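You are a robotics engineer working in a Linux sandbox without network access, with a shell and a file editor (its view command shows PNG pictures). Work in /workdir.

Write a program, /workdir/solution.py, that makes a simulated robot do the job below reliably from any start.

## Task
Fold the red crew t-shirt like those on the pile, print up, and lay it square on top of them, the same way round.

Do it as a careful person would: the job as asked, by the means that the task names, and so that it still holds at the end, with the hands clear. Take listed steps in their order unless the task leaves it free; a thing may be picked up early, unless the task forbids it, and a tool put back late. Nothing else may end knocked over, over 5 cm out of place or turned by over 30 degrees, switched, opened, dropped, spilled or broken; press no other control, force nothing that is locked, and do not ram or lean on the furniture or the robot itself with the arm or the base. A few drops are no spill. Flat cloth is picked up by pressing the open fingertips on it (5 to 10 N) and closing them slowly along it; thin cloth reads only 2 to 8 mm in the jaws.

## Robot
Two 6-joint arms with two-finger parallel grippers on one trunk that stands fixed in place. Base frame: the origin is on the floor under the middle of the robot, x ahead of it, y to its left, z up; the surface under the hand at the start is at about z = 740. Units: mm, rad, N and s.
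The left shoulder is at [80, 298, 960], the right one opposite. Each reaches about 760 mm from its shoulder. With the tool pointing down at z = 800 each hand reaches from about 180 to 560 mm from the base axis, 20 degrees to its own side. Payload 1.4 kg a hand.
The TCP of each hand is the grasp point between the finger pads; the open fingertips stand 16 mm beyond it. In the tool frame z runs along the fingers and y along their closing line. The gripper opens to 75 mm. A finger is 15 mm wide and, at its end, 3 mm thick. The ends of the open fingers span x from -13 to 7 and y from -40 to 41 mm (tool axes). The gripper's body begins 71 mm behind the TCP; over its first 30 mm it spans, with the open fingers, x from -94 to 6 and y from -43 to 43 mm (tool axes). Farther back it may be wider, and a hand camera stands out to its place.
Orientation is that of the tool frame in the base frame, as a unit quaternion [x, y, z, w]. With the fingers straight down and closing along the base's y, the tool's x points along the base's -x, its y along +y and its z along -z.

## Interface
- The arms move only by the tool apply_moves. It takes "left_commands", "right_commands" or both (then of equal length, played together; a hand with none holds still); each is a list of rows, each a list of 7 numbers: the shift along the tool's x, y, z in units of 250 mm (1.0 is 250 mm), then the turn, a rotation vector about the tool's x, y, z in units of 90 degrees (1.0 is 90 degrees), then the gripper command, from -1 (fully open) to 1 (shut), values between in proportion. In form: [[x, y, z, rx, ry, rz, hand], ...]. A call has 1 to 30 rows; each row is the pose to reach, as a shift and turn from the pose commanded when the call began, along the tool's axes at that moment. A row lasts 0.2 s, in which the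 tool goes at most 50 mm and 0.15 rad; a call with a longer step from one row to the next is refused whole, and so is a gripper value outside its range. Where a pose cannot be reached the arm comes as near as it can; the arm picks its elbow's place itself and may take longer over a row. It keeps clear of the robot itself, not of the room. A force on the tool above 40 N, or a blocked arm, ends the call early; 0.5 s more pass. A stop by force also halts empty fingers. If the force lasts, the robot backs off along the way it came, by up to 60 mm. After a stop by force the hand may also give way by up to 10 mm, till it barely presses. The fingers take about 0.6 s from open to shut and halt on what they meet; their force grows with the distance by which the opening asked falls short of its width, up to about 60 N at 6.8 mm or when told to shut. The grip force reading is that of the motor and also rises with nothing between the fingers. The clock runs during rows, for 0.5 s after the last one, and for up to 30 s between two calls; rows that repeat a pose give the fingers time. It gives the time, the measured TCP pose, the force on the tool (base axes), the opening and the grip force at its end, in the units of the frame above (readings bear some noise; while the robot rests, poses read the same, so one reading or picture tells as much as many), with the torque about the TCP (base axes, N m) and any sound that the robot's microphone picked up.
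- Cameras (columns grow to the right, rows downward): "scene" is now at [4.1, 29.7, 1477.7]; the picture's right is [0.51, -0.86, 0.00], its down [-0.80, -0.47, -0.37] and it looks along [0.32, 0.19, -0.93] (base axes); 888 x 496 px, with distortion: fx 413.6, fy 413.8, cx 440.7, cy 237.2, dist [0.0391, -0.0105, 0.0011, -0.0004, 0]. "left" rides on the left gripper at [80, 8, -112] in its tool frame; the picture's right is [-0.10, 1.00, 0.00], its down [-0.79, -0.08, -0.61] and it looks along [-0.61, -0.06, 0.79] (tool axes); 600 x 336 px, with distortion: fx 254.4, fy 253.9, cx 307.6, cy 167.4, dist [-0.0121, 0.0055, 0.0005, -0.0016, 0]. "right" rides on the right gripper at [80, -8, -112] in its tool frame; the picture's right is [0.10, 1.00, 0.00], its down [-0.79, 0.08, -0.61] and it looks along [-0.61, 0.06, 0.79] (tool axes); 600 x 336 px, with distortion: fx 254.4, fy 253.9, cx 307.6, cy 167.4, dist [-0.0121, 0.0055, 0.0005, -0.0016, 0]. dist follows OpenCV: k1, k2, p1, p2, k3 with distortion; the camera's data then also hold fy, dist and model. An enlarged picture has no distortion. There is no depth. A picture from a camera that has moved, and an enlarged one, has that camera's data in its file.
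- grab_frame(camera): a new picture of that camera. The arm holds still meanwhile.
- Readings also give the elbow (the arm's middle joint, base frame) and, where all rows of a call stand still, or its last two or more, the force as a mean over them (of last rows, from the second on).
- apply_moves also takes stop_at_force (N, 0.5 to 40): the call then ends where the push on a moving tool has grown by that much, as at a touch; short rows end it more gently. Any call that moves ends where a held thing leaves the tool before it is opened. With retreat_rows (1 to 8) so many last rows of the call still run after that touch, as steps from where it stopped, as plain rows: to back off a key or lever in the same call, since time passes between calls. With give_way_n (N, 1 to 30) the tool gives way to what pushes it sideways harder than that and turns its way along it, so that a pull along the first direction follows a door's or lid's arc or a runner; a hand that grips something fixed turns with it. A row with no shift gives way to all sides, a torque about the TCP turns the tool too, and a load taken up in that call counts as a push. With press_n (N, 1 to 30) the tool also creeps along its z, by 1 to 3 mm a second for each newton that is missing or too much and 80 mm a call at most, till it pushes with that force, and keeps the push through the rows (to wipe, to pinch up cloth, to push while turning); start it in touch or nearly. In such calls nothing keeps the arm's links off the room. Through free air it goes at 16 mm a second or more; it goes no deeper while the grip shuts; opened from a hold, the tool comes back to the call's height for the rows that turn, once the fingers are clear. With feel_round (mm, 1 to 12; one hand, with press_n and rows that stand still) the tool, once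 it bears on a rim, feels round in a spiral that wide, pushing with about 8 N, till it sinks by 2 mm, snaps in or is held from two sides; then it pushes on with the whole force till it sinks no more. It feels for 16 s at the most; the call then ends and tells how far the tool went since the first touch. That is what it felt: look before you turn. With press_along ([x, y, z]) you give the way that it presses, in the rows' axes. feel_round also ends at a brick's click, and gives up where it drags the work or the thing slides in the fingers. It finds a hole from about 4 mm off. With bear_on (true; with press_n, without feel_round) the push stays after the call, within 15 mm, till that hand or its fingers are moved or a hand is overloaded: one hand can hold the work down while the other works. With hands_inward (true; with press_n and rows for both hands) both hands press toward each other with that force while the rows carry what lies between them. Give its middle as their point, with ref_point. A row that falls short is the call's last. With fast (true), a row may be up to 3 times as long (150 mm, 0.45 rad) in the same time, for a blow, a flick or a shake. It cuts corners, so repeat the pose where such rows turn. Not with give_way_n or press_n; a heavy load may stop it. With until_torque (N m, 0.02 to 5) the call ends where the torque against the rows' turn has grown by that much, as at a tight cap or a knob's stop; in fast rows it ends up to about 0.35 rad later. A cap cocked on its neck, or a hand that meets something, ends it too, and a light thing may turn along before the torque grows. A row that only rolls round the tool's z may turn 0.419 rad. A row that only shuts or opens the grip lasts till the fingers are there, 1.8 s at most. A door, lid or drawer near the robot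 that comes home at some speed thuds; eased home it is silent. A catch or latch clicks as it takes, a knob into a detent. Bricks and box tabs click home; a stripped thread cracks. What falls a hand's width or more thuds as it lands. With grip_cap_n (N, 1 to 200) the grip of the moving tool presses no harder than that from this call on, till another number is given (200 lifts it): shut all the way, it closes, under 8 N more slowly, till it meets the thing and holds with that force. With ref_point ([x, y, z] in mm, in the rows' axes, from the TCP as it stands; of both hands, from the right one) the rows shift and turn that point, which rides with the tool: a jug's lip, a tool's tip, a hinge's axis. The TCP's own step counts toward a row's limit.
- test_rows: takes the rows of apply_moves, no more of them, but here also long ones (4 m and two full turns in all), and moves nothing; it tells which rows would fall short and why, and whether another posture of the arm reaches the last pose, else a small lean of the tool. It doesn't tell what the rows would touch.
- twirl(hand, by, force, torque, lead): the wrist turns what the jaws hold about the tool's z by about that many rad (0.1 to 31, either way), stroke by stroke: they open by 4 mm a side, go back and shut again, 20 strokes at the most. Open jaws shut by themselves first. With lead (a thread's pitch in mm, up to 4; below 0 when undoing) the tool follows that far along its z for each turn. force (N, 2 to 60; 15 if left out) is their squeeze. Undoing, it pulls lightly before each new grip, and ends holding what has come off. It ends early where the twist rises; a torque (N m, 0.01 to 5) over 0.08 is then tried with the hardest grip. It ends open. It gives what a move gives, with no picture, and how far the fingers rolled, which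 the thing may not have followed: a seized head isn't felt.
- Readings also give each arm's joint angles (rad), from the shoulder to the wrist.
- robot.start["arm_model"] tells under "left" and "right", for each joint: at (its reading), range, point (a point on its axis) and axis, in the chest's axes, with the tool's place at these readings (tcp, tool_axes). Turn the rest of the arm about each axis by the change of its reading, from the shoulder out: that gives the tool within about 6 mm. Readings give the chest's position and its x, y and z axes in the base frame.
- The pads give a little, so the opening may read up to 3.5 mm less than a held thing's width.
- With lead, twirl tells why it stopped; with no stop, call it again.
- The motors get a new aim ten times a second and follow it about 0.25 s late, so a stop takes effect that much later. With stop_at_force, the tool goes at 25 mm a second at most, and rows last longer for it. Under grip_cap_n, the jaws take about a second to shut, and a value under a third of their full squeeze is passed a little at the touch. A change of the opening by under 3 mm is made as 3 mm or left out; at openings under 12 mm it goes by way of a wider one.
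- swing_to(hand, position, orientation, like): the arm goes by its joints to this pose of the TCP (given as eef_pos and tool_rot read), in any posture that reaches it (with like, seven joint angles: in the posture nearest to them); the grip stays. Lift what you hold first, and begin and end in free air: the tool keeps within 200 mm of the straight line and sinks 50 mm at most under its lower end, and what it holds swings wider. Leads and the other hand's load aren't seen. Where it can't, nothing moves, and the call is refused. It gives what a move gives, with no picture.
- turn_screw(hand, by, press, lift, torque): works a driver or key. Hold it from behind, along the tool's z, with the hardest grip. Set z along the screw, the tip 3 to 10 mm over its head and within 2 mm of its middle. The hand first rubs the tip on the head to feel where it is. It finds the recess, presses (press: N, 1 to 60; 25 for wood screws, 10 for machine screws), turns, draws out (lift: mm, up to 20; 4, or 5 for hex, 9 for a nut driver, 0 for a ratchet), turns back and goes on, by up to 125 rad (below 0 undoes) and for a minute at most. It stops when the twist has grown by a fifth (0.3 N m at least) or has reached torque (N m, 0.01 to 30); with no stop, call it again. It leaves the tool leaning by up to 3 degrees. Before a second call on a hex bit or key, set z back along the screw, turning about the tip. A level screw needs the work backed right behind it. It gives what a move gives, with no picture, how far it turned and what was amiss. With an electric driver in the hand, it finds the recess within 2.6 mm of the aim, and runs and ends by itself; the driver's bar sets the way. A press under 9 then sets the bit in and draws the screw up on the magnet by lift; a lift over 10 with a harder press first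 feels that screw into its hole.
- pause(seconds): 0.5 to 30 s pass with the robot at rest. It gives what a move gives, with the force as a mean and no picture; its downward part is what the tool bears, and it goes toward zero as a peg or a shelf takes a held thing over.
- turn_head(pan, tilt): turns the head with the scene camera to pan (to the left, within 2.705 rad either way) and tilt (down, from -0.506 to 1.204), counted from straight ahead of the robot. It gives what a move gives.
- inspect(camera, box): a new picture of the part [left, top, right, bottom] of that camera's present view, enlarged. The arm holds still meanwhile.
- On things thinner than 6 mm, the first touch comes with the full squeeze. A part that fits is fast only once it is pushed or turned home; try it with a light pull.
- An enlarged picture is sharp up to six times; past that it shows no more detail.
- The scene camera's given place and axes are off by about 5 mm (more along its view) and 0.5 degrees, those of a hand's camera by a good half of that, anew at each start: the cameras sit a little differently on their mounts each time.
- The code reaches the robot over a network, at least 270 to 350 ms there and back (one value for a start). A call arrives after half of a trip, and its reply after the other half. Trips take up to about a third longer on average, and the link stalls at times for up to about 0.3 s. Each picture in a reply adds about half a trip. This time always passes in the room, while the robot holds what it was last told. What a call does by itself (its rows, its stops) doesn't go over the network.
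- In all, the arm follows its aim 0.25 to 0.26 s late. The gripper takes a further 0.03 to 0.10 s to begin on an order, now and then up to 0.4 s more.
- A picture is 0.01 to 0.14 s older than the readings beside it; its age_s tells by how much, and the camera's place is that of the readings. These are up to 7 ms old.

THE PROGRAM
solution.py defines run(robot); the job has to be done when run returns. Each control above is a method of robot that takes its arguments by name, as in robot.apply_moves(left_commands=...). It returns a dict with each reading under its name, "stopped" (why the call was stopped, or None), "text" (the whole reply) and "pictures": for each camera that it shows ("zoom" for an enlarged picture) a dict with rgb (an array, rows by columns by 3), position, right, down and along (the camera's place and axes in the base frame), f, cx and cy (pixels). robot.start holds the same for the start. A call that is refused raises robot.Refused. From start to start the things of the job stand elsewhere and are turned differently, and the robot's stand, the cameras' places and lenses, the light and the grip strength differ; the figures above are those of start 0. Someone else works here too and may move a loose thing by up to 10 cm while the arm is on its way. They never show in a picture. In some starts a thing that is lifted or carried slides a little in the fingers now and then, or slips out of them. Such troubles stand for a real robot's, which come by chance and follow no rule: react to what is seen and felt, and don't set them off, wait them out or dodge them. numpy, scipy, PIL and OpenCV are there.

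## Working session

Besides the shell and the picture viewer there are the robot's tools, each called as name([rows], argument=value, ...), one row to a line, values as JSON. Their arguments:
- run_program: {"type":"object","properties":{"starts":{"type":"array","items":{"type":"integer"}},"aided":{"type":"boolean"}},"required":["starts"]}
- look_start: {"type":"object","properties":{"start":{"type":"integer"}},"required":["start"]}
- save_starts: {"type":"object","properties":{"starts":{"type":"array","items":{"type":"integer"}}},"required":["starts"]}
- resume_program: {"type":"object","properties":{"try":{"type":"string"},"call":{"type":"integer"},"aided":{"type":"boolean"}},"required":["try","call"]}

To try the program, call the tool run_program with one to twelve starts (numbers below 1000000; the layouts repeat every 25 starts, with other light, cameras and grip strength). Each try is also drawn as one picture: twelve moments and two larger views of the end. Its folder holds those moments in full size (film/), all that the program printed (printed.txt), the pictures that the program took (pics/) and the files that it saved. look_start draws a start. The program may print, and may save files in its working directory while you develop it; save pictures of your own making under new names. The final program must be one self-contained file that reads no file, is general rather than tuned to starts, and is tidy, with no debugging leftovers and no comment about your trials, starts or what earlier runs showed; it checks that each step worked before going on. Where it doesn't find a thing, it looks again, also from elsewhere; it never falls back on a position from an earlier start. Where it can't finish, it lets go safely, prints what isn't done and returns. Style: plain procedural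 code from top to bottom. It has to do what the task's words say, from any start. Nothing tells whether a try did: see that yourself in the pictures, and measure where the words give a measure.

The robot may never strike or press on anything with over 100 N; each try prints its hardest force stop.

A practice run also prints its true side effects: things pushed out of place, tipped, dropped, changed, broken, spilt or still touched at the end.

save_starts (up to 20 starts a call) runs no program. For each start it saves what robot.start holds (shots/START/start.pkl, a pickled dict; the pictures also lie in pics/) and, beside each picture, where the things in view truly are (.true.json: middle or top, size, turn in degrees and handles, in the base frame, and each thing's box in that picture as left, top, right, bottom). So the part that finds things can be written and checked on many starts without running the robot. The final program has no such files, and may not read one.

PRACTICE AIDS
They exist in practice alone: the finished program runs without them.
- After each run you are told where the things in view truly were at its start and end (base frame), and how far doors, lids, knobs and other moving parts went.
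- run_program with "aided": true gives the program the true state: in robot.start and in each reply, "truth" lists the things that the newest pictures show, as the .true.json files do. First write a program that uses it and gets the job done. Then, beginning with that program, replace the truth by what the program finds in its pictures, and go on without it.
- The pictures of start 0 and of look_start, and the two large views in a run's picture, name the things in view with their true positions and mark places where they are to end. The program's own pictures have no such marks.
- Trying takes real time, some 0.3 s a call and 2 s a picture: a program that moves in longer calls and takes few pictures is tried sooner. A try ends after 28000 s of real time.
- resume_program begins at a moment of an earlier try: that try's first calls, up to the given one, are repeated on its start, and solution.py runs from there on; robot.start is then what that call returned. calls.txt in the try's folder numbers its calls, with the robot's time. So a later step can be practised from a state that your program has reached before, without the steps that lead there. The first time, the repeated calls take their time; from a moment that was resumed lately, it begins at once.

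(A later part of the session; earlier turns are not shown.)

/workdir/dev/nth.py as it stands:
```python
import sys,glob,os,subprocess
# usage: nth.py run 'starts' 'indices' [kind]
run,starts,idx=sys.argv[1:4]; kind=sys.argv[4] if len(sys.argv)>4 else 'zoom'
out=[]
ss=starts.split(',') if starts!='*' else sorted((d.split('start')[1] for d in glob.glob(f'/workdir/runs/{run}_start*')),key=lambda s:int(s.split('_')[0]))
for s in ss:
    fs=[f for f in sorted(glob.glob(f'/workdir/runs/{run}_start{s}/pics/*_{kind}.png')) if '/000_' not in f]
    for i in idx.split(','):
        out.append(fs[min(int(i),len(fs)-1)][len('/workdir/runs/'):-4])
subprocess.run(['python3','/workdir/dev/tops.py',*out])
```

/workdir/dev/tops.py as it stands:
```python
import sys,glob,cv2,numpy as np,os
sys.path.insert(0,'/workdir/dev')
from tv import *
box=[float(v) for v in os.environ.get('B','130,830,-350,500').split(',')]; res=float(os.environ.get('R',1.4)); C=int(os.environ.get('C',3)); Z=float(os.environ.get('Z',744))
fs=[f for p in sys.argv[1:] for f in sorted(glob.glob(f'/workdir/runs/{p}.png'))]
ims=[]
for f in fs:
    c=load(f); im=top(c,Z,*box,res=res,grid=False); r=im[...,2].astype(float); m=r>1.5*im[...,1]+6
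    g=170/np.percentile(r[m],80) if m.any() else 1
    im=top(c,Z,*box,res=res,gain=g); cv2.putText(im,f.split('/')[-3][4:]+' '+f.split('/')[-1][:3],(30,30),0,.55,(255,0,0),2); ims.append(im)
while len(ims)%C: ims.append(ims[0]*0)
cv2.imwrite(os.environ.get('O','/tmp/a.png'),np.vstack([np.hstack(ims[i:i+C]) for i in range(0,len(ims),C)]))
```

View /tmp/b.png

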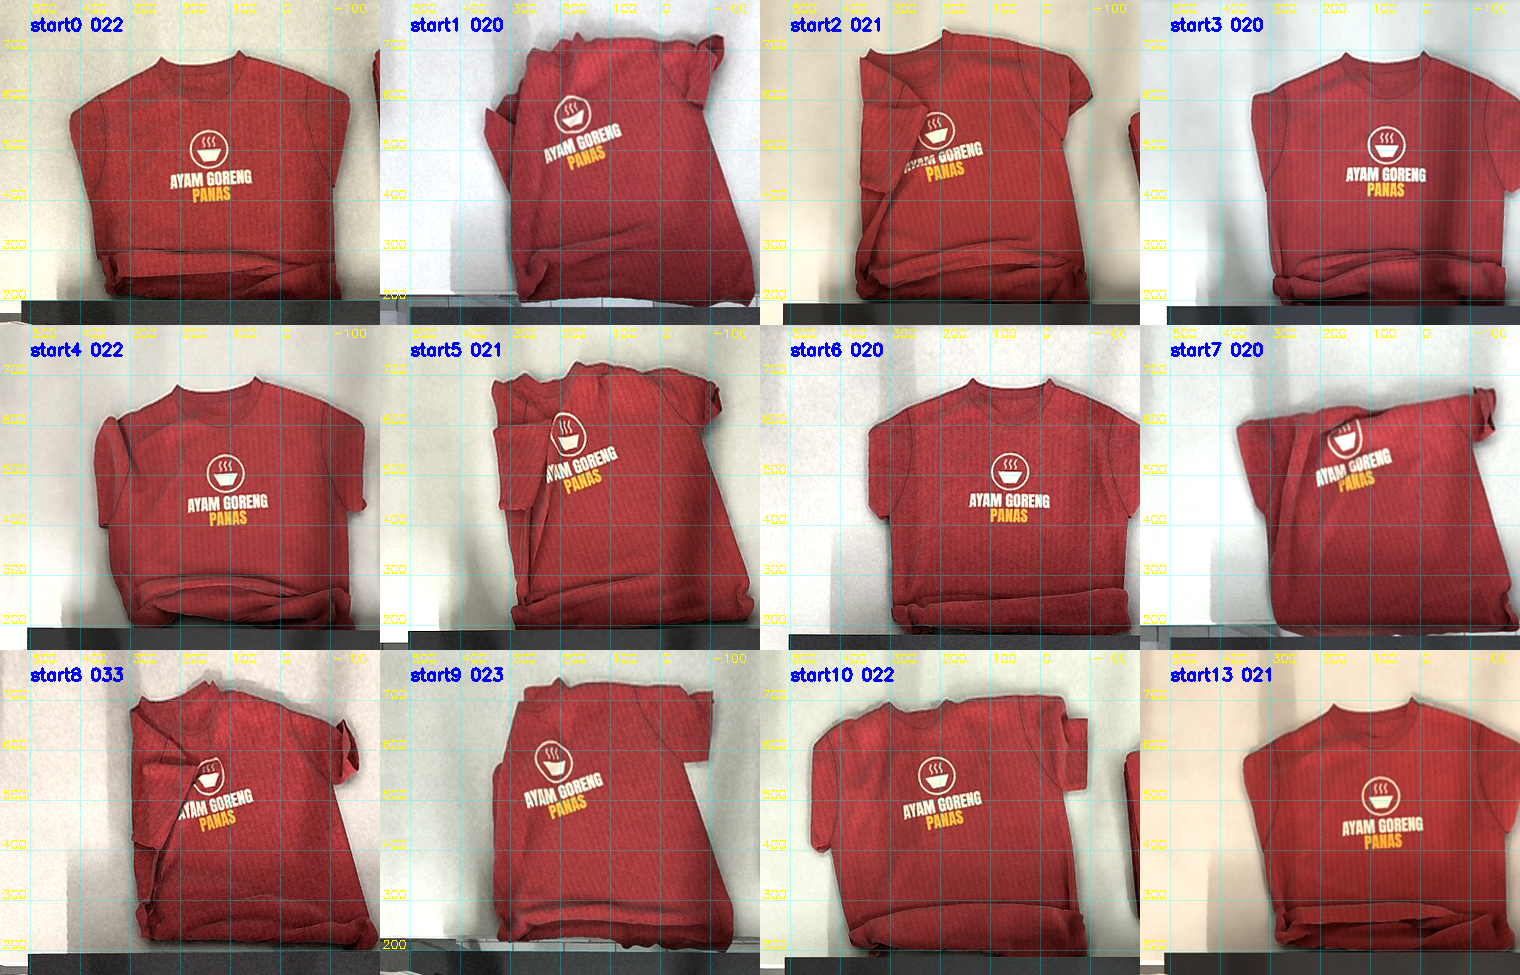

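View /tmp/a.png

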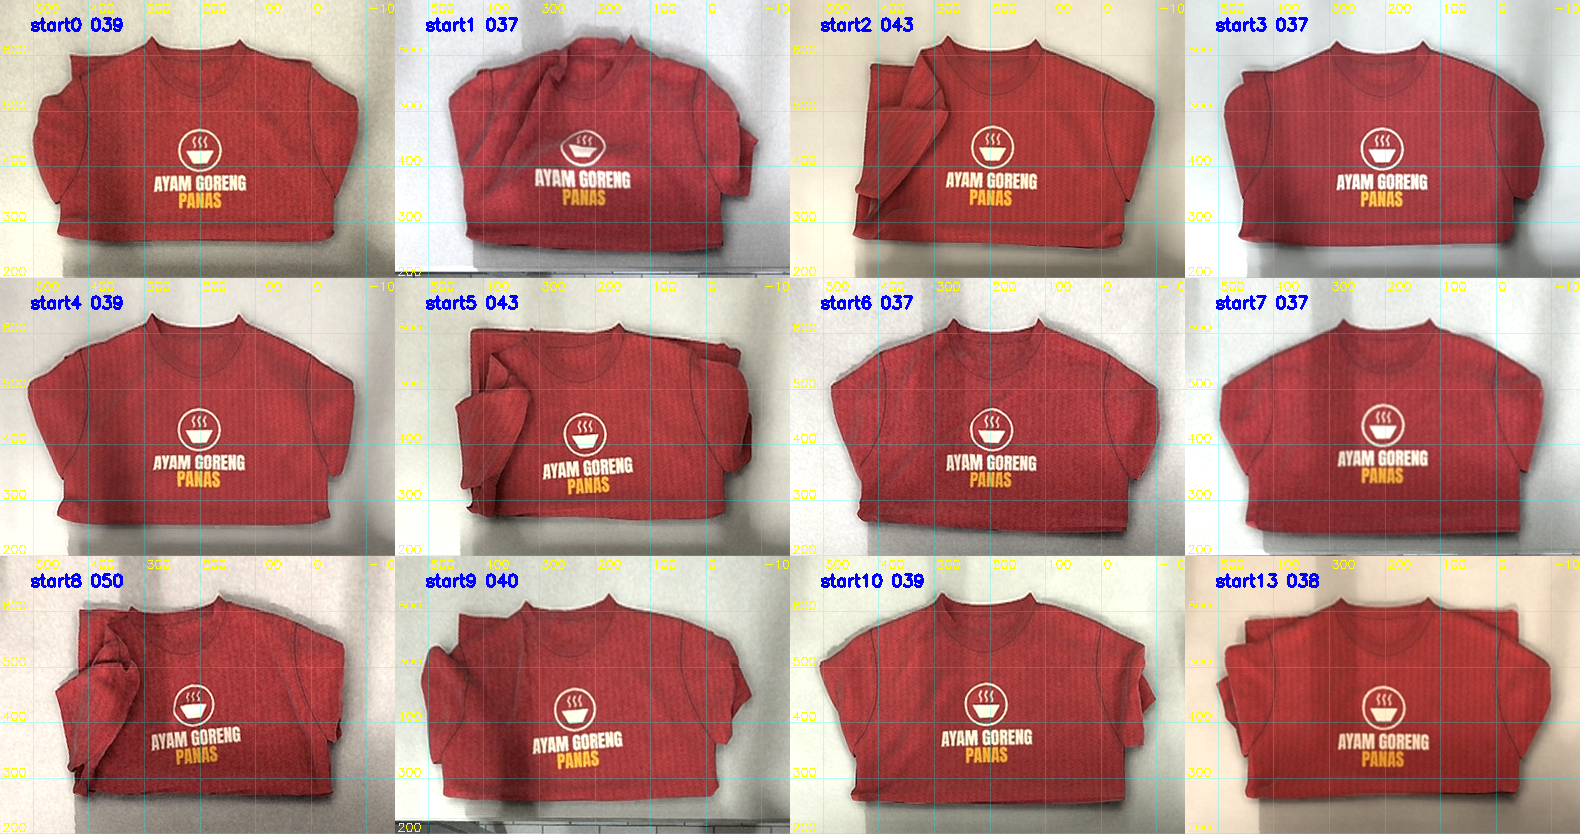

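```bash
cd /workdir; Z=790 C=4 R=1.5 B=220,800,-540,40 python3 dev/nth.py 009 1,2,3,4,6,7,10,13 4; cp /tmp/a.png /tmp/b.png; Z=790 C=4 R=1.6 B=130,760,-720,-100 python3 dev/nth.py 009 1,2,3,4,6,7,10,13 5; for s in 0 1 2 3 4 5 6 7 8 9 10 13; do echo == $s; head -1 runs/009_start$s/log.txt; grep -A12 '^panel' runs/009_start$s/log.txt | grep -E "panel|pinch|closed|raised|EXTRA|Error|Refus" | cut -c1-250; done
```

```text
== 0
{'S': 0, 'style': 0, 'open': 60, 'inset': 22, 'tilt': 25, 'path': 0, 'speed': 32, 'st': 177, 'force': 7.0}
panel (([430.9, 202. ]), ([1.  , 0.02])) waist [164.0, 164.0, 165.0] top [173.0, 173.0, 202.0, 183.0, 193.0, 166.0, 30.0] sides [(256.0, 241.0), (283.0, 245.0), (291.0, 186.0)]
pinch {'left': (([287.,  61.]), -19, (-19, 0)), 'right': (([578.,  67.]), 21, (21, 36))}
[92s/1055] closed | l (289,66,760) e(14,-6,17) F(1,0,8) w4.7 g46 | r (573,75,768) e(24,23,47) F(-2,0,8) w3.1 g54
[94s/1103] raised | l (291,63,776) e(7,1,1) F(0,0,-2) w4.7 g46 | r (569,68,773) e(3,6,-2) F(-6,-4,-0) w3.1 g54
   EXTRA None {'right hand out of reach, approached as far as the arm can': 'row 3 (row 3: the arm would meet the other arm; short by 23.0 mm and 0.07 rad)'}
== 1
{'S': 25, 'style': 0, 'open': 75, 'inset': 22, 'tilt': 25, 'path': 1, 'speed': 32, 'st': 177, 'force': 7.0}
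panel (([436.46, 221.78]), ([ 1.  , -0.03])) waist [182.0, 186.0, 186.0] top [109.0, 143.0, 167.0, 197.0, 196.0, 163.0, 141.0] sides [(206.0, 255.0), (216.0, 303.0), (239.0, 280.0)]
pinch {'left': (([265.,  89.]), -22, (-22, 2)), 'right': (([573.,  80.]), 18, (18, 38))}
[89s/1041] closed | l (259,92,758) e(4,-6,11) F(0,-0,8) w3.6 g42 | r (562,91,757) e(25,31,53) F(4,5,6) w4.1 g58
[91s/1081] raised | l (261,90,774) e(-1,0,-0) F(3,-1,-2) w3.6 g42 | r (559,82,774) e(-2,6,0) F(-2,-3,-0) w4.1 g58
== 2
{'S': 50, 'style': 0, 'open': 50, 'inset': 22, 'tilt': 0, 'path': 0, 'speed': 48, 'st': 177, 'force': 7.0}
panel (([439.91, 199.79]), ([1.  , 0.03])) waist [172.0, 173.0, 173.0] top [113.0, 147.0, 194.0, 176.0, 186.0, 164.0, 0.0] sides [(245.0, 232.0), (233.0, 188.0), (222.0, 215.0)]
pinch {'left': (([289.,  58.]), -18, (-18, 0)), 'right': (([585.,  66.]), 22, (22, 38))}
[101s/1394] closed | l (288,66,761) e(11,-3,16) F(0,0,11) w3.4 g59 | r (583,72,761) e(35,27,58) F(-2,-2,9) w3.2 g60
[102s/1434] raised | l (288,65,772) e(2,6,-3) F(0,-1,-1) w3.4 g59 | r (575,63,769) e(1,2,-5) F(6,6,-2) w3.2 g59
== 3
{'S': 0, 'style': 1, 'open': 75, 'inset': 28, 'tilt': 25, 'path': 1, 'speed': 48, 'st': 177, 'force': 7.0}
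panel (([433.24, 205.99]), ([ 1., -0.])) waist [175.0, 175.0, 170.0] top [140.0, 160.0, 188.0, 170.0, 186.0, 161.0, 125.0] sides [(251.0, 238.0), (261.0, 282.0), (284.0, 245.0)]
pinch {'left': (([281.,  68.]), -20, (-20, 0)), 'right': (([566.,  68.]), 20, (20, 34))}
[90s/1098] closed | l (277,78,761) e(9,-2,17) F(2,1,8) w6.6 g8 | r (554,75,758) e(25,29,54) F(-0,1,8) w6.4 g9
[92s/1154] raised | l (278,71,776) e(0,2,1) F(0,-1,-2) w6.2 g6 | r (551,65,769) e(-4,1,-6) F(-3,-2,-1) w6.2 g6
== 4
{'S': 25, 'style': 1, 'open': 60, 'inset': 18, 'tilt': 40, 'path': 0, 'speed': 32, 'st': 172, 'force': 7.0}
panel (([429.46, 202.  ]), ([ 1., -0.])) waist [173.0, 173.0, 174.0] top [143.0, 172.0, 200.0, 182.0, 198.0, 167.0, 0.0] sides [(251.0, 236.0), (267.0, 260.0), (308.0, 225.0)]
pinch {'left': (([273.,  65.]), -20, (-20, 0)), 'right': (([578.,  63.]), 20, (20, 36))}
[91s/1092] closed | l (270,70,760) e(9,-6,16) F(0,1,8) w4.7 g48 | r (567,73,756) e(30,31,59) F(-2,-0,8) w2.9 g45
[93s/1139] raised | l (272,65,776) e(2,-0,2) F(1,-1,-1) w4.5 g48 | r (563,64,770) e(-4,4,-4) F(-1,0,-0) w2.9 g44
   EXTRA None {'the left forearm leant on something, up to 5 N': ''}
== 5
{'S': 50, 'style': 1, 'open': 50, 'inset': 18, 'tilt': 25, 'path': 1, 'speed': 32, 'st': 172, 'force': 7.0}
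panel (([417.84, 218.37]), ([1.  , 0.08])) waist [137.0, 150.0, 163.0] top [81.0, 203.0, 196.0, 186.0, 191.0, 167.0, 153.0] sides [(94.0, 243.0), (226.0, 285.0), (227.0, 259.0)]
pinch {'left': (([284.,  70.]), -16, (-16, 0)), 'right': (([577.,  92.]), 24, (24, 40))}
   EXTRA None {'right hand out of reach, approached as far as the arm can': 'row 2 (row 2: the arm would meet the other arm; short by 27.0 mm and 0.07 rad)'}
   EXTRA None {'right hand out of reach, approached as far as the arm can': 'row 2 (row 2: the arm would meet the other arm; short by 4.0 mm and 0.0 rad)'}
    pinch(robot, {'left': (chest + a * up, angle_of(up) - 20, up), 'right': (chest + b * up, angle_of(up) + 20, -up)}, opening=P['open'])
== 6
{'S': 0, 'style': 0, 'open': 50, 'inset': 28, 'tilt': 0, 'path': 0, 'speed': 48, 'st': 177, 'force': 7.0}
panel (([428.34, 197.96]), ([ 1.  , -0.02])) waist [174.0, 182.0, 184.0] top [130.0, 159.0, 188.0, 175.0, 192.0, 169.0, 135.0] sides [(235.0, 250.0), (255.0, 278.0), (288.0, 245.0)]
pinch {'left': (([260.,  63.]), -21, (-21, 4)), 'right': (([567.,  58.]), 19, (19, 32))}
[88s/1040] closed | l (260,68,759) e(9,-5,15) F(2,1,7) w4.0 g14 | r (558,61,760) e(21,19,45) F(-1,-1,9) w3.2 g16
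[89s/1076] raised | l (261,64,775) e(3,1,1) F(3,-1,-2) w3.6 g13 | r (555,58,769) e(-2,3,-6) F(1,1,-1) w3.2 g14
== 7
{'S': 25, 'style': 0, 'open': 60, 'inset': 28, 'tilt': 25, 'path': 1, 'speed': 48, 'st': 177, 'force': 7.0}
panel (([435.94, 204.02]), ([1., 0.])) waist [195.0, 197.0, 196.0] top [114.0, 152.0, 182.0, 172.0, 185.0, 161.0, 127.0] sides [(244.0, 245.0), (268.0, 269.0), (291.0, 256.0)]
pinch {'left': (([258.,  65.]), -20, (-20, 6)), 'right': (([569.,  66.]), 20, (20, 34))}
[90s/1042] closed | l (260,68,760) e(10,-9,17) F(-0,-0,9) w5.3 g58 | r (559,65,756) e(31,21,60) F(-0,1,9) w3.4 g59
[92s/1090] raised | l (262,65,776) e(5,-1,2) F(3,-3,-2) w5.3 g59 | r (554,61,767) e(-5,-2,-8) F(-1,-2,-0) w3.4 g59
== 8
{'S': 50, 'style': 0, 'open': 75, 'inset': 22, 'tilt': 40, 'path': 0, 'speed': 22, 'st': 177, 'force': 7.0}
panel (([432.48, 212.32]), ([1.  , 0.09])) waist [150.0, 163.0, 177.0] top [67.0, 187.0, 177.0, 171.0, 181.0, 159.0, 122.0] sides [(223.0, 236.0), (233.0, 247.0), (242.0, 278.0)]
pinch {'left': (([287.,  60.]), -15, (-15, 0)), 'right': (([582.,  88.]), 25, (25, 40))}
   EXTRA None {'right hand out of reach, approached as far as the arm can': 'row 1 (row 1: the arm would meet the other arm; short by 26.0 mm and 0.052 rad)'}
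   EXTRA None {'right hand out of reach, approached as far as the arm can': 'row 1 (row 1: the arm would meet the other arm; short by 13.0 mm and 0.017 rad)'}
    pinch(robot, {'left': (chest + a * up, angle_of(up) - 20, up), 'right': (chest + b * up, angle_of(up) + 20, -up)}, opening=P['open'])
== 9
{'S': 0, 'style': 1, 'open': 60, 'inset': 22, 'tilt': 0, 'path': 1, 'speed': 22, 'st': 177, 'force': 7.0}
panel (([424.68, 236.89]), ([1.  , 0.08])) waist [155.0, 165.0, 172.0] top [121.0, 177.0, 194.0, 178.0, 197.0, 166.0, 142.0] sides [(225.0, 245.0), (266.0, 285.0), (269.0, 253.0)]
pinch {'left': (([282.,  87.]), -15, (-15, 0)), 'right': (([579., 111.]), 25, (25, 42))}
   EXTRA None {'right hand out of reach, approached as far as the arm can': 'row 2 (row 2: the arm would meet the other arm; short by 27.0 mm and 0.087 rad)'}
   EXTRA None {'right hand out of reach, approached as far as the arm can': 'row 2 (row 2: the arm would meet the other arm; short by 30.0 mm and 0.035 rad)'}
    pinch(robot, {'left': (chest + a * up, angle_of(up) - 20, up), 'right': (chest + b * up, angle_of(up) + 20, -up)}, opening=P['open'])
== 10
{'S': 25, 'style': 1, 'open': 50, 'inset': 22, 'tilt': 25, 'path': 0, 'speed': 32, 'st': 177, 'force': 7.0}
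panel (([434.46, 209.22]), ([1.  , 0.04])) waist [174.0, 180.0, 176.0] top [136.0, 165.0, 192.0, 182.0, 198.0, 172.0, 0.0] sides [(240.0, 245.0), (255.0, 208.0), (288.0, 223.0)]
pinch {'left': (([282.,  65.]), -18, (-18, 0)), 'right': (([588.,  77.]), 22, (22, 40))}
[94s/1203] closed | l (278,68,761) e(9,-9,19) F(1,0,8) w4.1 g43 | r (582,79,760) e(29,21,52) F(-2,-2,7) w3.1 g54
[96s/1256] raised | l (280,66,778) e(0,0,3) F(2,-1,-2) w3.7 g41 | r (574,69,767) e(-2,-3,-7) F(8,7,-3) w3.1 g54
== 13
{'S': 50, 'style': 1, 'open': 60, 'inset': 22, 'tilt': 25, 'path': 1, 'speed': 32, 'st': 177, 'force': 7.0}
panel (([426.01, 203.02]), ([ 1.  , -0.01])) waist [163.0, 156.0, 154.0] top [161.0, 166.0, 193.0, 184.0, 197.0, 181.0, 180.0] sides [(245.0, 245.0), (264.0, 265.0), (291.0, 228.0)]
pinch {'left': (([288.,  67.]), -21, (-21, 0)), 'right': (([572.,  63.]), 19, (19, 34))}
[91s/1081] closed | l (282,69,760) e(4,-7,13) F(1,-0,7) w5.2 g47 | r (565,69,762) e(26,23,51) F(-0,0,8) w4.6 g44
[92s/1127] raised | l (282,68,772) e(-4,-0,-3) F(1,1,-1) w5.2 g46 | r (559,61,771) e(-3,2,-4) F(-5,-3,0) w4.5 g44
```

View /tmp/b.png

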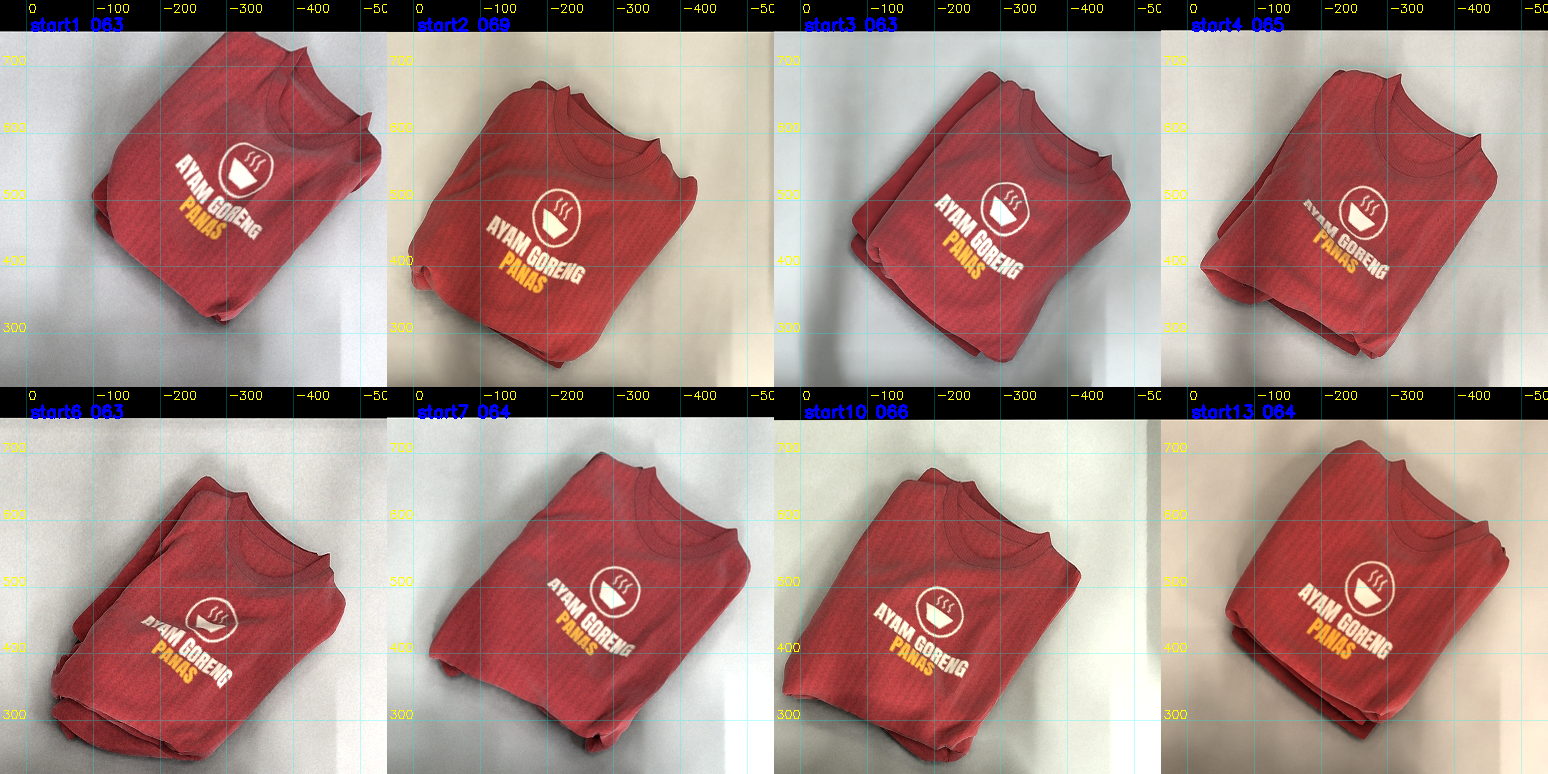

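View /tmp/a.png

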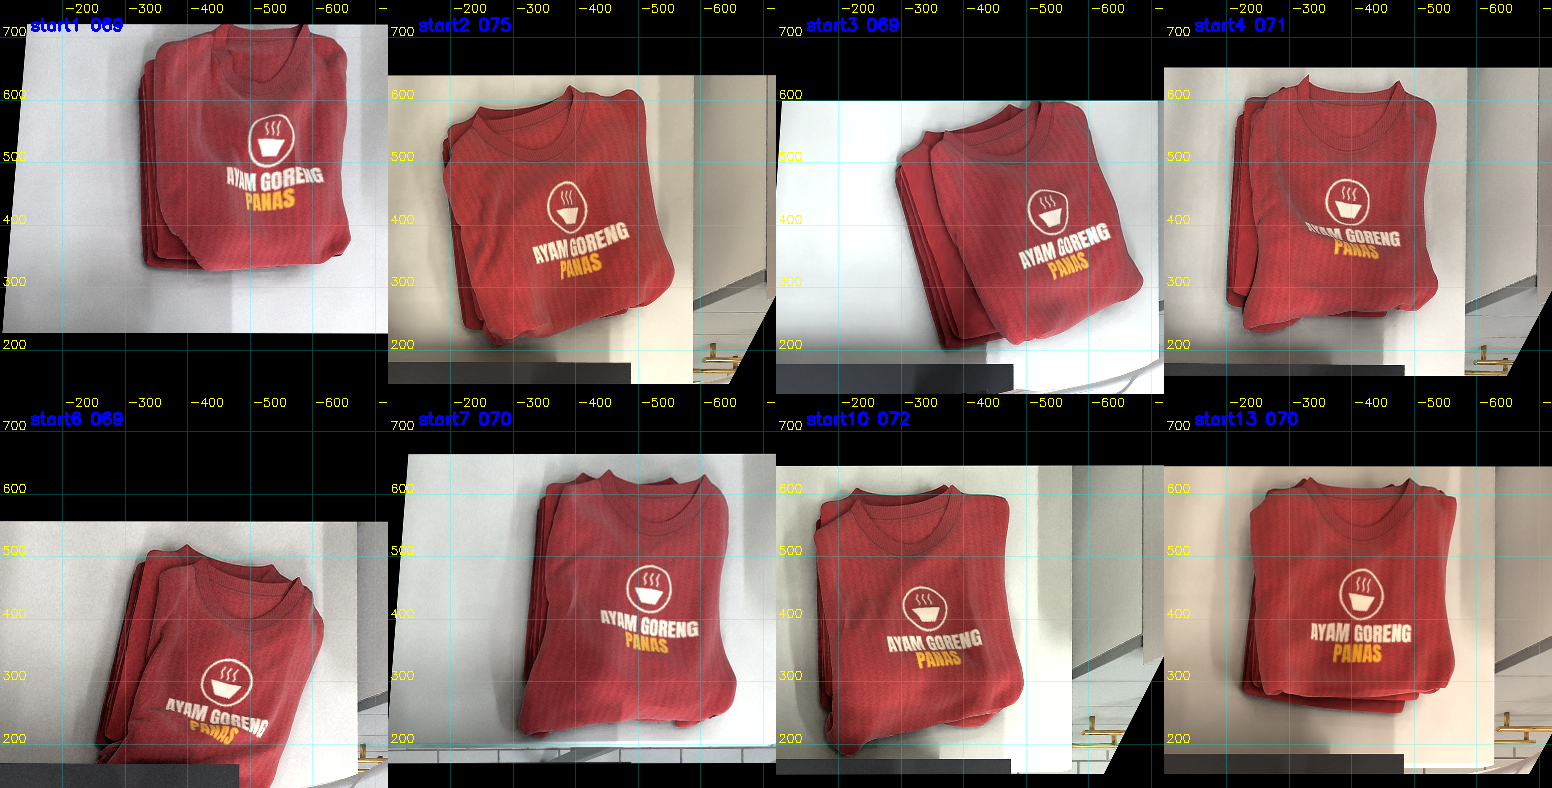

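View /workdir/runs/009_start13/film.png

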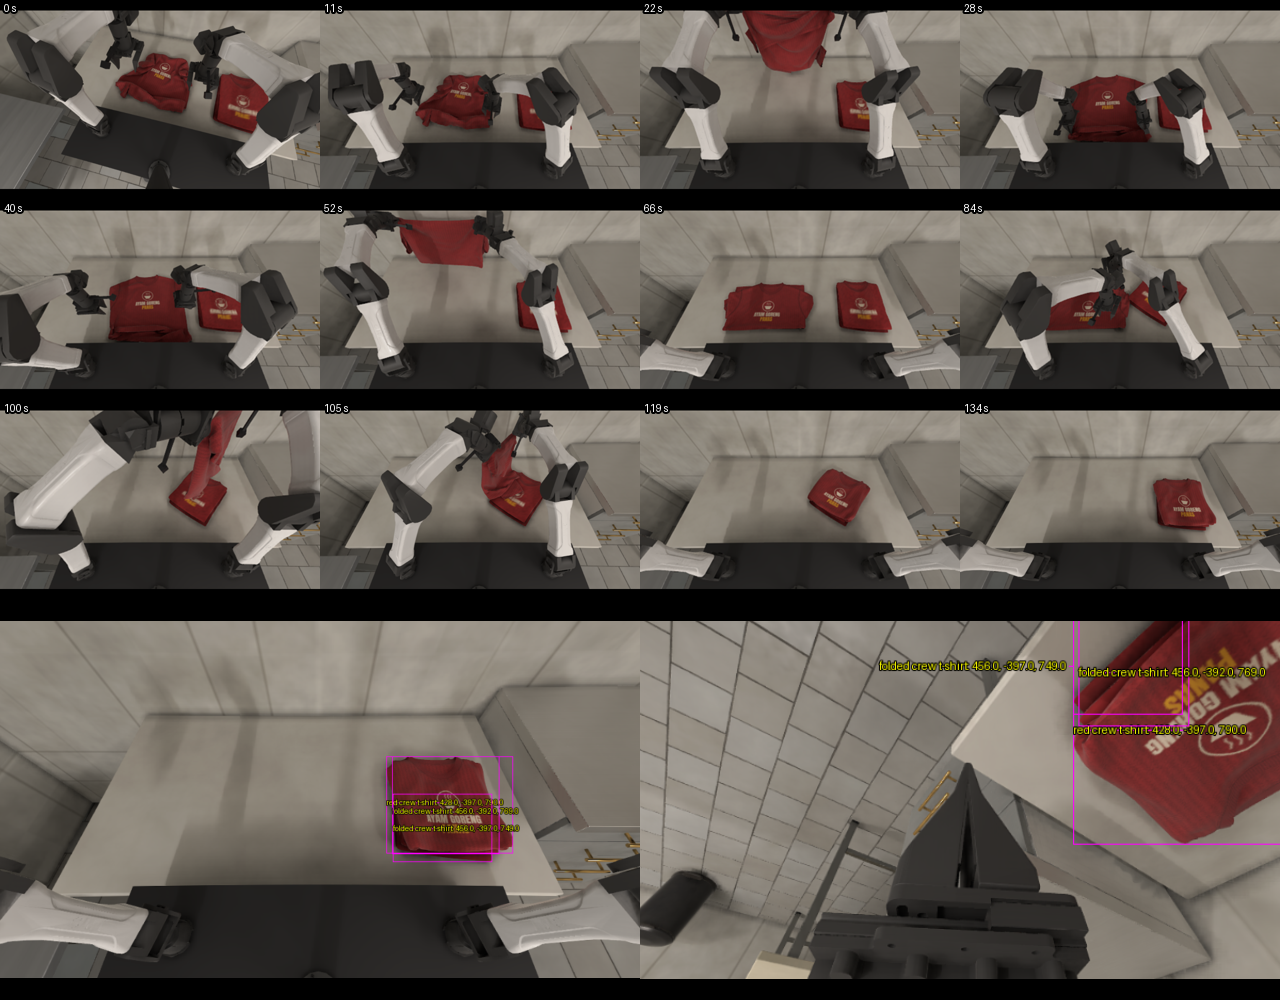

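```bash
cd /workdir; for s in 0 1 2 3 4 5 6 7 8 9 10 13; do echo == $s; grep -E "truth|closed|^pinch" runs/009_start$s/log.txt | sed -e 's/top_z: [0-9]*, //; s/lies_open.*neck/neck/; s/own_corners//; s/ e([^)]*)//g; s/truth {centre: \[[^]]*\]//' | awk '/neck/{n++} n>=1&&n<=5' | cut -c1-170; done | head -150
```

```text
== 0
   , : [[236, 265, 742], [375, -86, 742], [610, -15, 766], [487, 338, 753]], neck: [653, 185, 742]}
pinch {'right': (([409., -78.]), 9, (9, 0)), 'left': (([319., 368.]), 9, (9, 0))}
[17s/127] closed | l (311,360,757) F(3,-0,8) w2.3 g60 | r (404,-71,764) F(0,1,7) w3.9 g60
   , : [[688, 310, 979], [698, -101, 1148], [674, -92, 822], [684, 338, 931]], neck: [736, 216, 776]}
   , : [[314, 306, 742], [203, -119, 742], [525, -105, 741], [509, 332, 741]], neck: [657, 156, 742]}
pinch {'left': (([313., 351.]), 94, (94, 0)), 'right': (([340., -88.]), 94, (94, 0))}
[47s/579] closed | l (309,345,755) F(-3,0,8) w2.9 g60 | r (340,-92,760) F(0,1,7) w2.1 g60
   , : [[689, 443, 804], [653, 17, 816], [712, -41, 898], [696, 463, 930]], neck: [736, 226, 798]}
   , : [[579, 420, 742], [535, 20, 742], [452, -52, 741], [429, 439, 741]], neck: [594, 204, 745]}
== 1
   , : [[251, 149, 742], [354, -213, 742], [595, -166, 766], [508, 197, 753]], neck: [658, 28, 742]}
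pinch {'right': (([ 378., -220.]), 3, (3, 0)), 'left': (([330., 231.]), 3, (3, 0))}
[15s/140] closed | l (323,228,758) F(-2,0,4) w3.4 g58 | r (374,-210,764) F(0,1,6) w2.6 g59
   , : [[689, 243, 974], [689, -161, 1181], [701, -111, 741], [747, 323, 913]], neck: [732, 226, 749]}
   , : [[336, 254, 742], [205, -176, 713], [683, -111, 756], [495, 310, 741]], neck: [700, 204, 741]}
pinch {'left': (([345., 282.]), 110, (110, 0)), 'right': (([482., -94.]), 110, (110, 0))}
[44s/586] closed | l (350,277,762) F(-0,1,5) w1.9 g58 | r (479,-98,758) F(-1,-1,8) w2.9 g58
   , : [[664, 405, 808], [680, -26, 844], [701, -56, 910], [716, 398, 880]], neck: [723, 186, 779]}
   , : [[574, 423, 742], [521, -18, 742], [438, -48, 741], [511, 400, 747]], neck: [621, 191, 757]}
== 2
   , : [[194, 278, 742], [274, -91, 742], [517, -59, 766], [453, 309, 753]], neck: [592, 131, 742]}
   , size: [286, 372, 20], yaw: -75, tilt: 0, foot_top_z: [760, 779]}
pinch {'right': (([302., -91.]), -1, (-1, 0)), 'left': (([286., 365.]), -1, (-1, 0))}
[16s/123] closed | l (278,359,757) F(0,0,9) w2.5 g43 | r (299,-80,765) F(-2,-1,8) w3.8 g59
   , : [[650, 324, 999], [698, -78, 1164], [701, -71, 773], [739, 345, 936]], neck: [706, 279, 771]}
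   , : [[316, 323, 741], [202, -98, 742], [622, -90, 741], [568, 318, 764]], neck: [691, 262, 742]}
pinch {'left': (([332., 338.]), 104, (104, 0)), 'right': (([429., -42.]), 104, (104, 0))}
[49s/656] closed | l (326,333,759) F(0,0,5) w0.0 g1 | r (428,-45,759) F(-1,-0,6) w2.6 g59
pinch {'left': (([334., 332.]), 104, (104, 0))}
[57s/873] closed | l (327,326,759) F(-1,0,8) w1.7 g59 | r (429,-44,774) F(1,0,-1) w2.6 g60
   , : [[720, 436, 830], [706, -32, 823], [716, -15, 895], [763, 399, 937]], neck: [724, 225, 801]}
   , : [[564, 414, 744], [518, -40, 742], [482, -30, 746], [495, 382, 753]], neck: [603, 199, 742]}
== 3
   , : [[208, 130, 742], [327, -228, 742], [566, -170, 766], [463, 189, 753]], neck: [620, 27, 742]}
   , size: [286, 372, 20], yaw: -72, tilt: 0, foot_top_z: [760, 779]}
   , size: [286, 372, 20], yaw: -74, tilt: 0, foot_top_z: [736, 762]}
pinch {'right': (([ 351., -223.]), 5, (5, 0)), 'left': (([284., 220.]), 5, (5, 0))}
[14s/107] closed | l (278,214,762) F(-1,0,7) w4.8 g50 | r (348,-219,764) F(-0,-1,6) w4.3 g50
   , : [[662, 254, 1091], [684, -172, 1183], [668, -152, 842], [691, 277, 905]], neck: [716, 109, 766]}
   , : [[146, 249, 743], [189, -166, 742], [533, -154, 741], [539, 266, 741]], neck: [678, 73, 742]}
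pinch {'left': (([337., 284.]), 89, (89, 0)), 'right': (([ 333., -145.]), 89, (89, 0))}
[43s/560] closed | l (331,279,756) F(-1,0,8) w2.9 g50 | r (332,-155,758) F(-1,-0,7) w2.0 g51
   , : [[680, 451, 836], [667, -16, 833], [714, -41, 919], [718, 431, 942]], neck: [714, 220, 820]}
   , : [[561, 451, 742], [546, -16, 744], [456, -32, 741], [480, 422, 745]], neck: [606, 212, 742]}
== 4
   , : [[192, 282, 742], [284, -84, 742], [526, -45, 766], [450, 321, 753]], neck: [595, 148, 742]}
pinch {'right': (([310., -88.]), 1, (1, 0)), 'left': (([282., 365.]), 1, (1, 0))}
[16s/147] closed | l (276,356,757) F(1,-1,8) w4.9 g45 | r (307,-78,764) F(0,1,10) w4.3 g59
   , : [[674, 271, 992], [693, -128, 1175], [680, -121, 846], [716, 312, 951]], neck: [732, 181, 800]}
   , : [[313, 272, 742], [194, -146, 742], [525, -125, 741], [523, 323, 741]], neck: [663, 135, 742]}
pinch {'left': (([320., 320.]), 93, (93, 0)), 'right': (([ 346., -116.]), 93, (93, 0))}
[46s/624] closed | l (314,314,756) F(0,0,7) w2.3 g58 | r (343,-122,757) F(1,0,8) w2.0 g58
   , : [[702, 433, 821], [648, -10, 838], [718, -48, 919], [724, 461, 916]], neck: [736, 204, 807]}
   , : [[532, 437, 742], [492, 57, 742], [450, -26, 741], [476, 463, 741]], neck: [607, 214, 742]}
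== 5
   , : [[243, 166, 742], [352, -195, 742], [592, -145, 766], [499, 217, 753]], neck: [652, 51, 742]}
   , size: [286, 372, 20], yaw: -77, tilt: 0, foot_top_z: [760, 779]}
   , size: [286, 372, 20], yaw: -80, tilt: 0, foot_top_z: [736, 762]}
pinch {'right': (([ 381., -196.]), 5, (5, 0)), 'left': (([325., 253.]), 5, (5, 0))}
[15s/143] closed | l (316,249,757) F(1,-1,7) w2.8 g56 | r (375,-192,762) F(1,1,6) w1.8 g56
   , : [[680, 292, 1062], [727, -166, 1133], [661, -81, 741], [769, 301, 903]], neck: [688, 215, 743]}
   , : [[193, 253, 741], [223, -165, 742], [627, -85, 741], [583, 305, 759]], neck: [626, 219, 742]}
pinch {'left': (([359., 282.]), 109, (109, 0)), 'right': (([489., -89.]), 109, (109, 0))}
[45s/593] closed | l (361,278,757) F(-3,0,6) w1.8 g56 | r (489,-92,757) F(1,-0,5) w0.0 g32
pinch {'right': (([487., -84.]), 109, (109, 0))}
[53s/750] closed | l (361,278,773) F(1,0,0) w1.8 g57 | r (488,-90,757) F(0,-0,6) w2.8 g53
   , : [[735, 432, 781], [739, -16, 803], [712, -33, 889], [761, 433, 931]], neck: [745, 256, 809]}
   , : [[604, 411, 742], [562, -50, 749], [461, -46, 741], [478, 427, 749]], neck: [588, 237, 747]}
== 6
   , : [[189, 206, 742], [278, -161, 742], [521, -123, 766], [447, 244, 753]], neck: [591, 70, 742]}
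   , size: [286, 372, 20], yaw: -93, tilt: 0, foot_top_z: [760, 779]}
   , size: [286, 372, 20], yaw: -95, tilt: 0, foot_top_z: [736, 762]}
pinch {'right': (([ 296., -162.]), 1, (1, 0)), 'left': (([264., 288.]), 1, (1, 6))}
[14s/113] closed | l (257,284,760) F(2,-1,6) w5.2 g50 | r (295,-158,761) F(1,0,8) w3.2 g50
   , : [[702, 277, 1063], [695, -163, 1173], [708, -154, 857], [731, 268, 874]], neck: [742, 70, 758]}
   , : [[174, 249, 743], [205, -178, 742], [540, -156, 741], [553, 286, 741]], neck: [688, 66, 742]}
pinch {'left': (([338., 277.]), 89, (89, 0)), 'right': (([ 329., -150.]), 89, (89, 0))}
[42s/557] closed | l (344,276,757) F(-1,0,8) w2.0 g50 | r (327,-153,758) F(-0,1,6) w3.2 g41
   , : [[697, 407, 801], [673, -41, 842], [736, -47, 894], [728, 443, 884]], neck: [736, 186, 780]}
   , : [[566, 420, 742], [500, 6, 741], [470, -52, 741], [498, 441, 741]], neck: [615, 194, 742]}
== 7
   , : [[243, 115, 742], [337, -250, 742], [579, -209, 766], [501, 156, 753]], neck: [647, -16, 742]}
   , size: [286, 372, 20], yaw: -96, tilt: 0, foot_top_z: [760, 779]}
   , size: [286, 372, 20], yaw: -98, tilt: 0, foot_top_z: [736, 762]}
pinch {'right': (([ 354., -254.]), 2, (2, 0)), 'left': (([313., 195.]), 2, (2, 0))}
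[15s/137] closed | l (307,190,762) F(0,-2,6) w3.4 g53 | r (348,-247,762) F(-3,1,7) w2.2 g59
   , : [[683, 255, 1073], [696, -156, 1182], [670, -181, 741], [659, 287, 793]], neck: [651, 96, 742]}
   , : [[206, 235, 565], [203, -192, 742], [648, -147, 743], [563, 300, 751]], neck: [601, 111, 742]}
pinch {'left': (([344., 285.]), 109, (109, 0)), 'right': (([ 475., -106.]), 109, (109, 0))}
[45s/570] closed | l (347,281,758) F(-0,0,6) w2.8 g59 | r (466,-110,756) F(-4,-2,8) w3.1 g54
   , : [[665, 426, 839], [694, -25, 843], [711, -50, 871], [725, 469, 882]], neck: [701, 208, 777]}
   , : [[512, 413, 741], [490, -5, 741], [467, -39, 741], [477, 452, 741]], neck: [622, 205, 742]}
== 8
   , : [[180, 86, 742], [294, -273, 742], [534, -219, 766], [434, 142, 753]], neck: [590, -22, 742]}
   , size: [286, 372, 20], yaw: -95, tilt: 0, foot_top_z: [760, 779]}
   , size: [286, 372, 20], yaw: -98, tilt: 0, foot_top_z: [736, 762]}
pinch {'right': (([ 327., -279.]), 5, (5, 0)), 'left': (([265., 173.]), 5, (5, 4))}
[18s/237] closed | l (255,168,756) F(1,-1,5) w2.8 g54 | r (322,-277,760) F(0,1,4) w0.0 g1
pinch {'right': (([ 327., -273.]), 5, (5, 0))}
[30s/505] closed | l (260,168,778) F(-0,-1,-1) w2.8 g54 | r (320,-271,758) F(-0,1,4) w0.0 g18
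pinch {'right': (([ 326., -267.]), 5, (5, 0))}
[37s/685] closed | l (261,168,778) F(1,0,-1) w2.8 g54 | r (321,-259,762) F(1,2,8) w3.2 g48
   , : [[706, 254, 982], [700, -163, 1145], [684, -100, 741], [755, 265, 931]], neck: [723, 250, 764]}
   , : [[277, 248, 742], [198, -172, 742], [592, -122, 741], [555, 249, 760]], neck: [698, 198, 748]}
pinch {'left': (([334., 268.]), 105, (105, 0)), 'right': (([ 433., -112.]), 105, (105, 0))}
[69s/1149] closed | l (334,262,757) F(-3,1,7) w2.2 g54 | r (434,-119,758) F(4,1,6) w2.0 g54
   , : [[732, 416, 780], [701, -31, 826], [743, 3, 883], [758, 422, 931]], neck: [765, 246, 801]}
   , : [[587, 418, 742], [504, -11, 742], [497, 7, 753], [465, 440, 746]], neck: [589, 246, 747]}
== 9
   , : [[292, 305, 742], [372, -64, 742], [615, -32, 766], [551, 336, 753]], neck: [690, 158, 742]}
pinch {'right': (([404., -69.]), -1, (-1, 0)), 'left': (([388., 381.]), -1, (-1, 0))}
[16s/140] closed | l (379,375,757) F(2,-0,5) w3.6 g51 | r (402,-57,765) F(2,1,7) w2.3 g51
   , : [[682, 286, 981], [706, -124, 1163], [698, -76, 741], [741, 332, 914]], neck: [723, 252, 757]}
   , : [[301, 279, 741], [208, -131, 705], [672, -74, 741], [486, 319, 741]], neck: [681, 251, 742]}
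pinch {'left': (([357., 316.]), 107, (107, 0)), 'right': (([473., -59.]), 107, (107, 0))}
[54s/736] closed | l (368,313,761) F(-0,0,7) w3.3 g48 | r (473,-62,758) F(-2,-2,7) w2.0 g52
   , : [[734, 431, 788], [670, 10, 834], [715, -8, 895], [714, 473, 884]], neck: [753, 243, 795]}
   , : [[575, 444, 743], [535, 10, 741], [462, -33, 741], [426, 470, 741]], neck: [593, 258, 742]}
== 10
   , : [[259, 284, 742], [334, -86, 742], [578, -58, 766], [518, 312, 753]], neck: [655, 132, 742]}
pinch {'right': (([356., -82.]), -1, (-1, 0)), 'left': (([344., 370.]), -1, (-1, 0))}
[16s/157] closed | l (336,362,759) F(2,-1,7) w2.7 g54 | r (354,-76,766) F(2,1,6) w3.7 g54
   , : [[676, 338, 1059], [705, -81, 1171], [713, -99, 772], [697, 372, 877]], neck: [677, 232, 742]}
   , : [[189, 342, 746], [198, -94, 742], [641, -72, 746], [517, 359, 741]], neck: [631, 225, 742]}
pinch {'left': (([336., 385.]), 101, (101, 0)), 'right': (([418., -42.]), 101, (101, 0))}
[50s/716] closed | l (335,381,757) F(1,1,8) w2.0 g54 | r (416,-49,758) F(-4,-3,8) w3.4 g46
   , : [[733, 435, 823], [719, -38, 832], [716, -47, 898], [741, 464, 901]], neck: [750, 208, 786]}
   , : [[550, 433, 742], [529, -35, 742], [458, -65, 746], [494, 461, 745]], neck: [615, 203, 742]}
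== 13
   , : [[281, 317, 742], [282, -60, 742], [526, -81, 766], [541, 293, 753]], neck: [640, 89, 742]}
   , size: [286, 372, 20], yaw: -93, tilt: 0, foot_top_z: [760, 779]}
   , size: [286, 372, 20], yaw: -96, tilt: 0, foot_top_z: [736, 762]}
pinch {'right': (([313., -64.]), -13, (-13, 0)), 'left': (([392., 385.]), -13, (-13, 0))}
[16s/148] closed | l (385,381,757) F(4,0,4) w2.2 g60 | r (315,-59,765) F(0,1,6) w4.2 g49
   , : [[654, 240, 977], [701, -176, 1167], [686, -168, 823], [712, 268, 920]], neck: [737, 133, 769]}
   , : [[345, 229, 741], [213, -180, 742], [529, -174, 741], [519, 272, 741]], neck: [668, 94, 742]}
pinch {'left': (([318., 283.]), 94, (94, 0)), 'right': (([ 347., -152.]), 94, (94, 0))}
[46s/613] closed | l (315,278,755) F(-0,0,9) w1.8 g60 | r (352,-163,758) F(0,0,8) w2.1 g46
   , : [[695, 444, 811], [710, -27, 801], [741, -49, 919], [724, 462, 917]], neck: [720, 201, 808]}
   , : [[573, 451, 742], [586, -38, 742], [449, -52, 741], [472, 476, 741]], neck: [594, 200, 748]}
```

```bash
cd /workdir; C=2 R=0.8 B=170,720,-170,450 python3 dev/nth.py 009 4,10 0; cp /tmp/a.png /tmp/b.png; python3 - <<'E'
import cv2,glob,numpy as np
ims=[cv2.imread(sorted(glob.glob(f'/workdir/runs/009_start{s}/pics/*_scene.png'))[1]) for s in (1,9,6,3)]
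cv2.imwrite('/tmp/a.png',np.vstack([np.hstack(ims[:2]),np.hstack(ims[2:])]))
E
```

```text
(no output)
```

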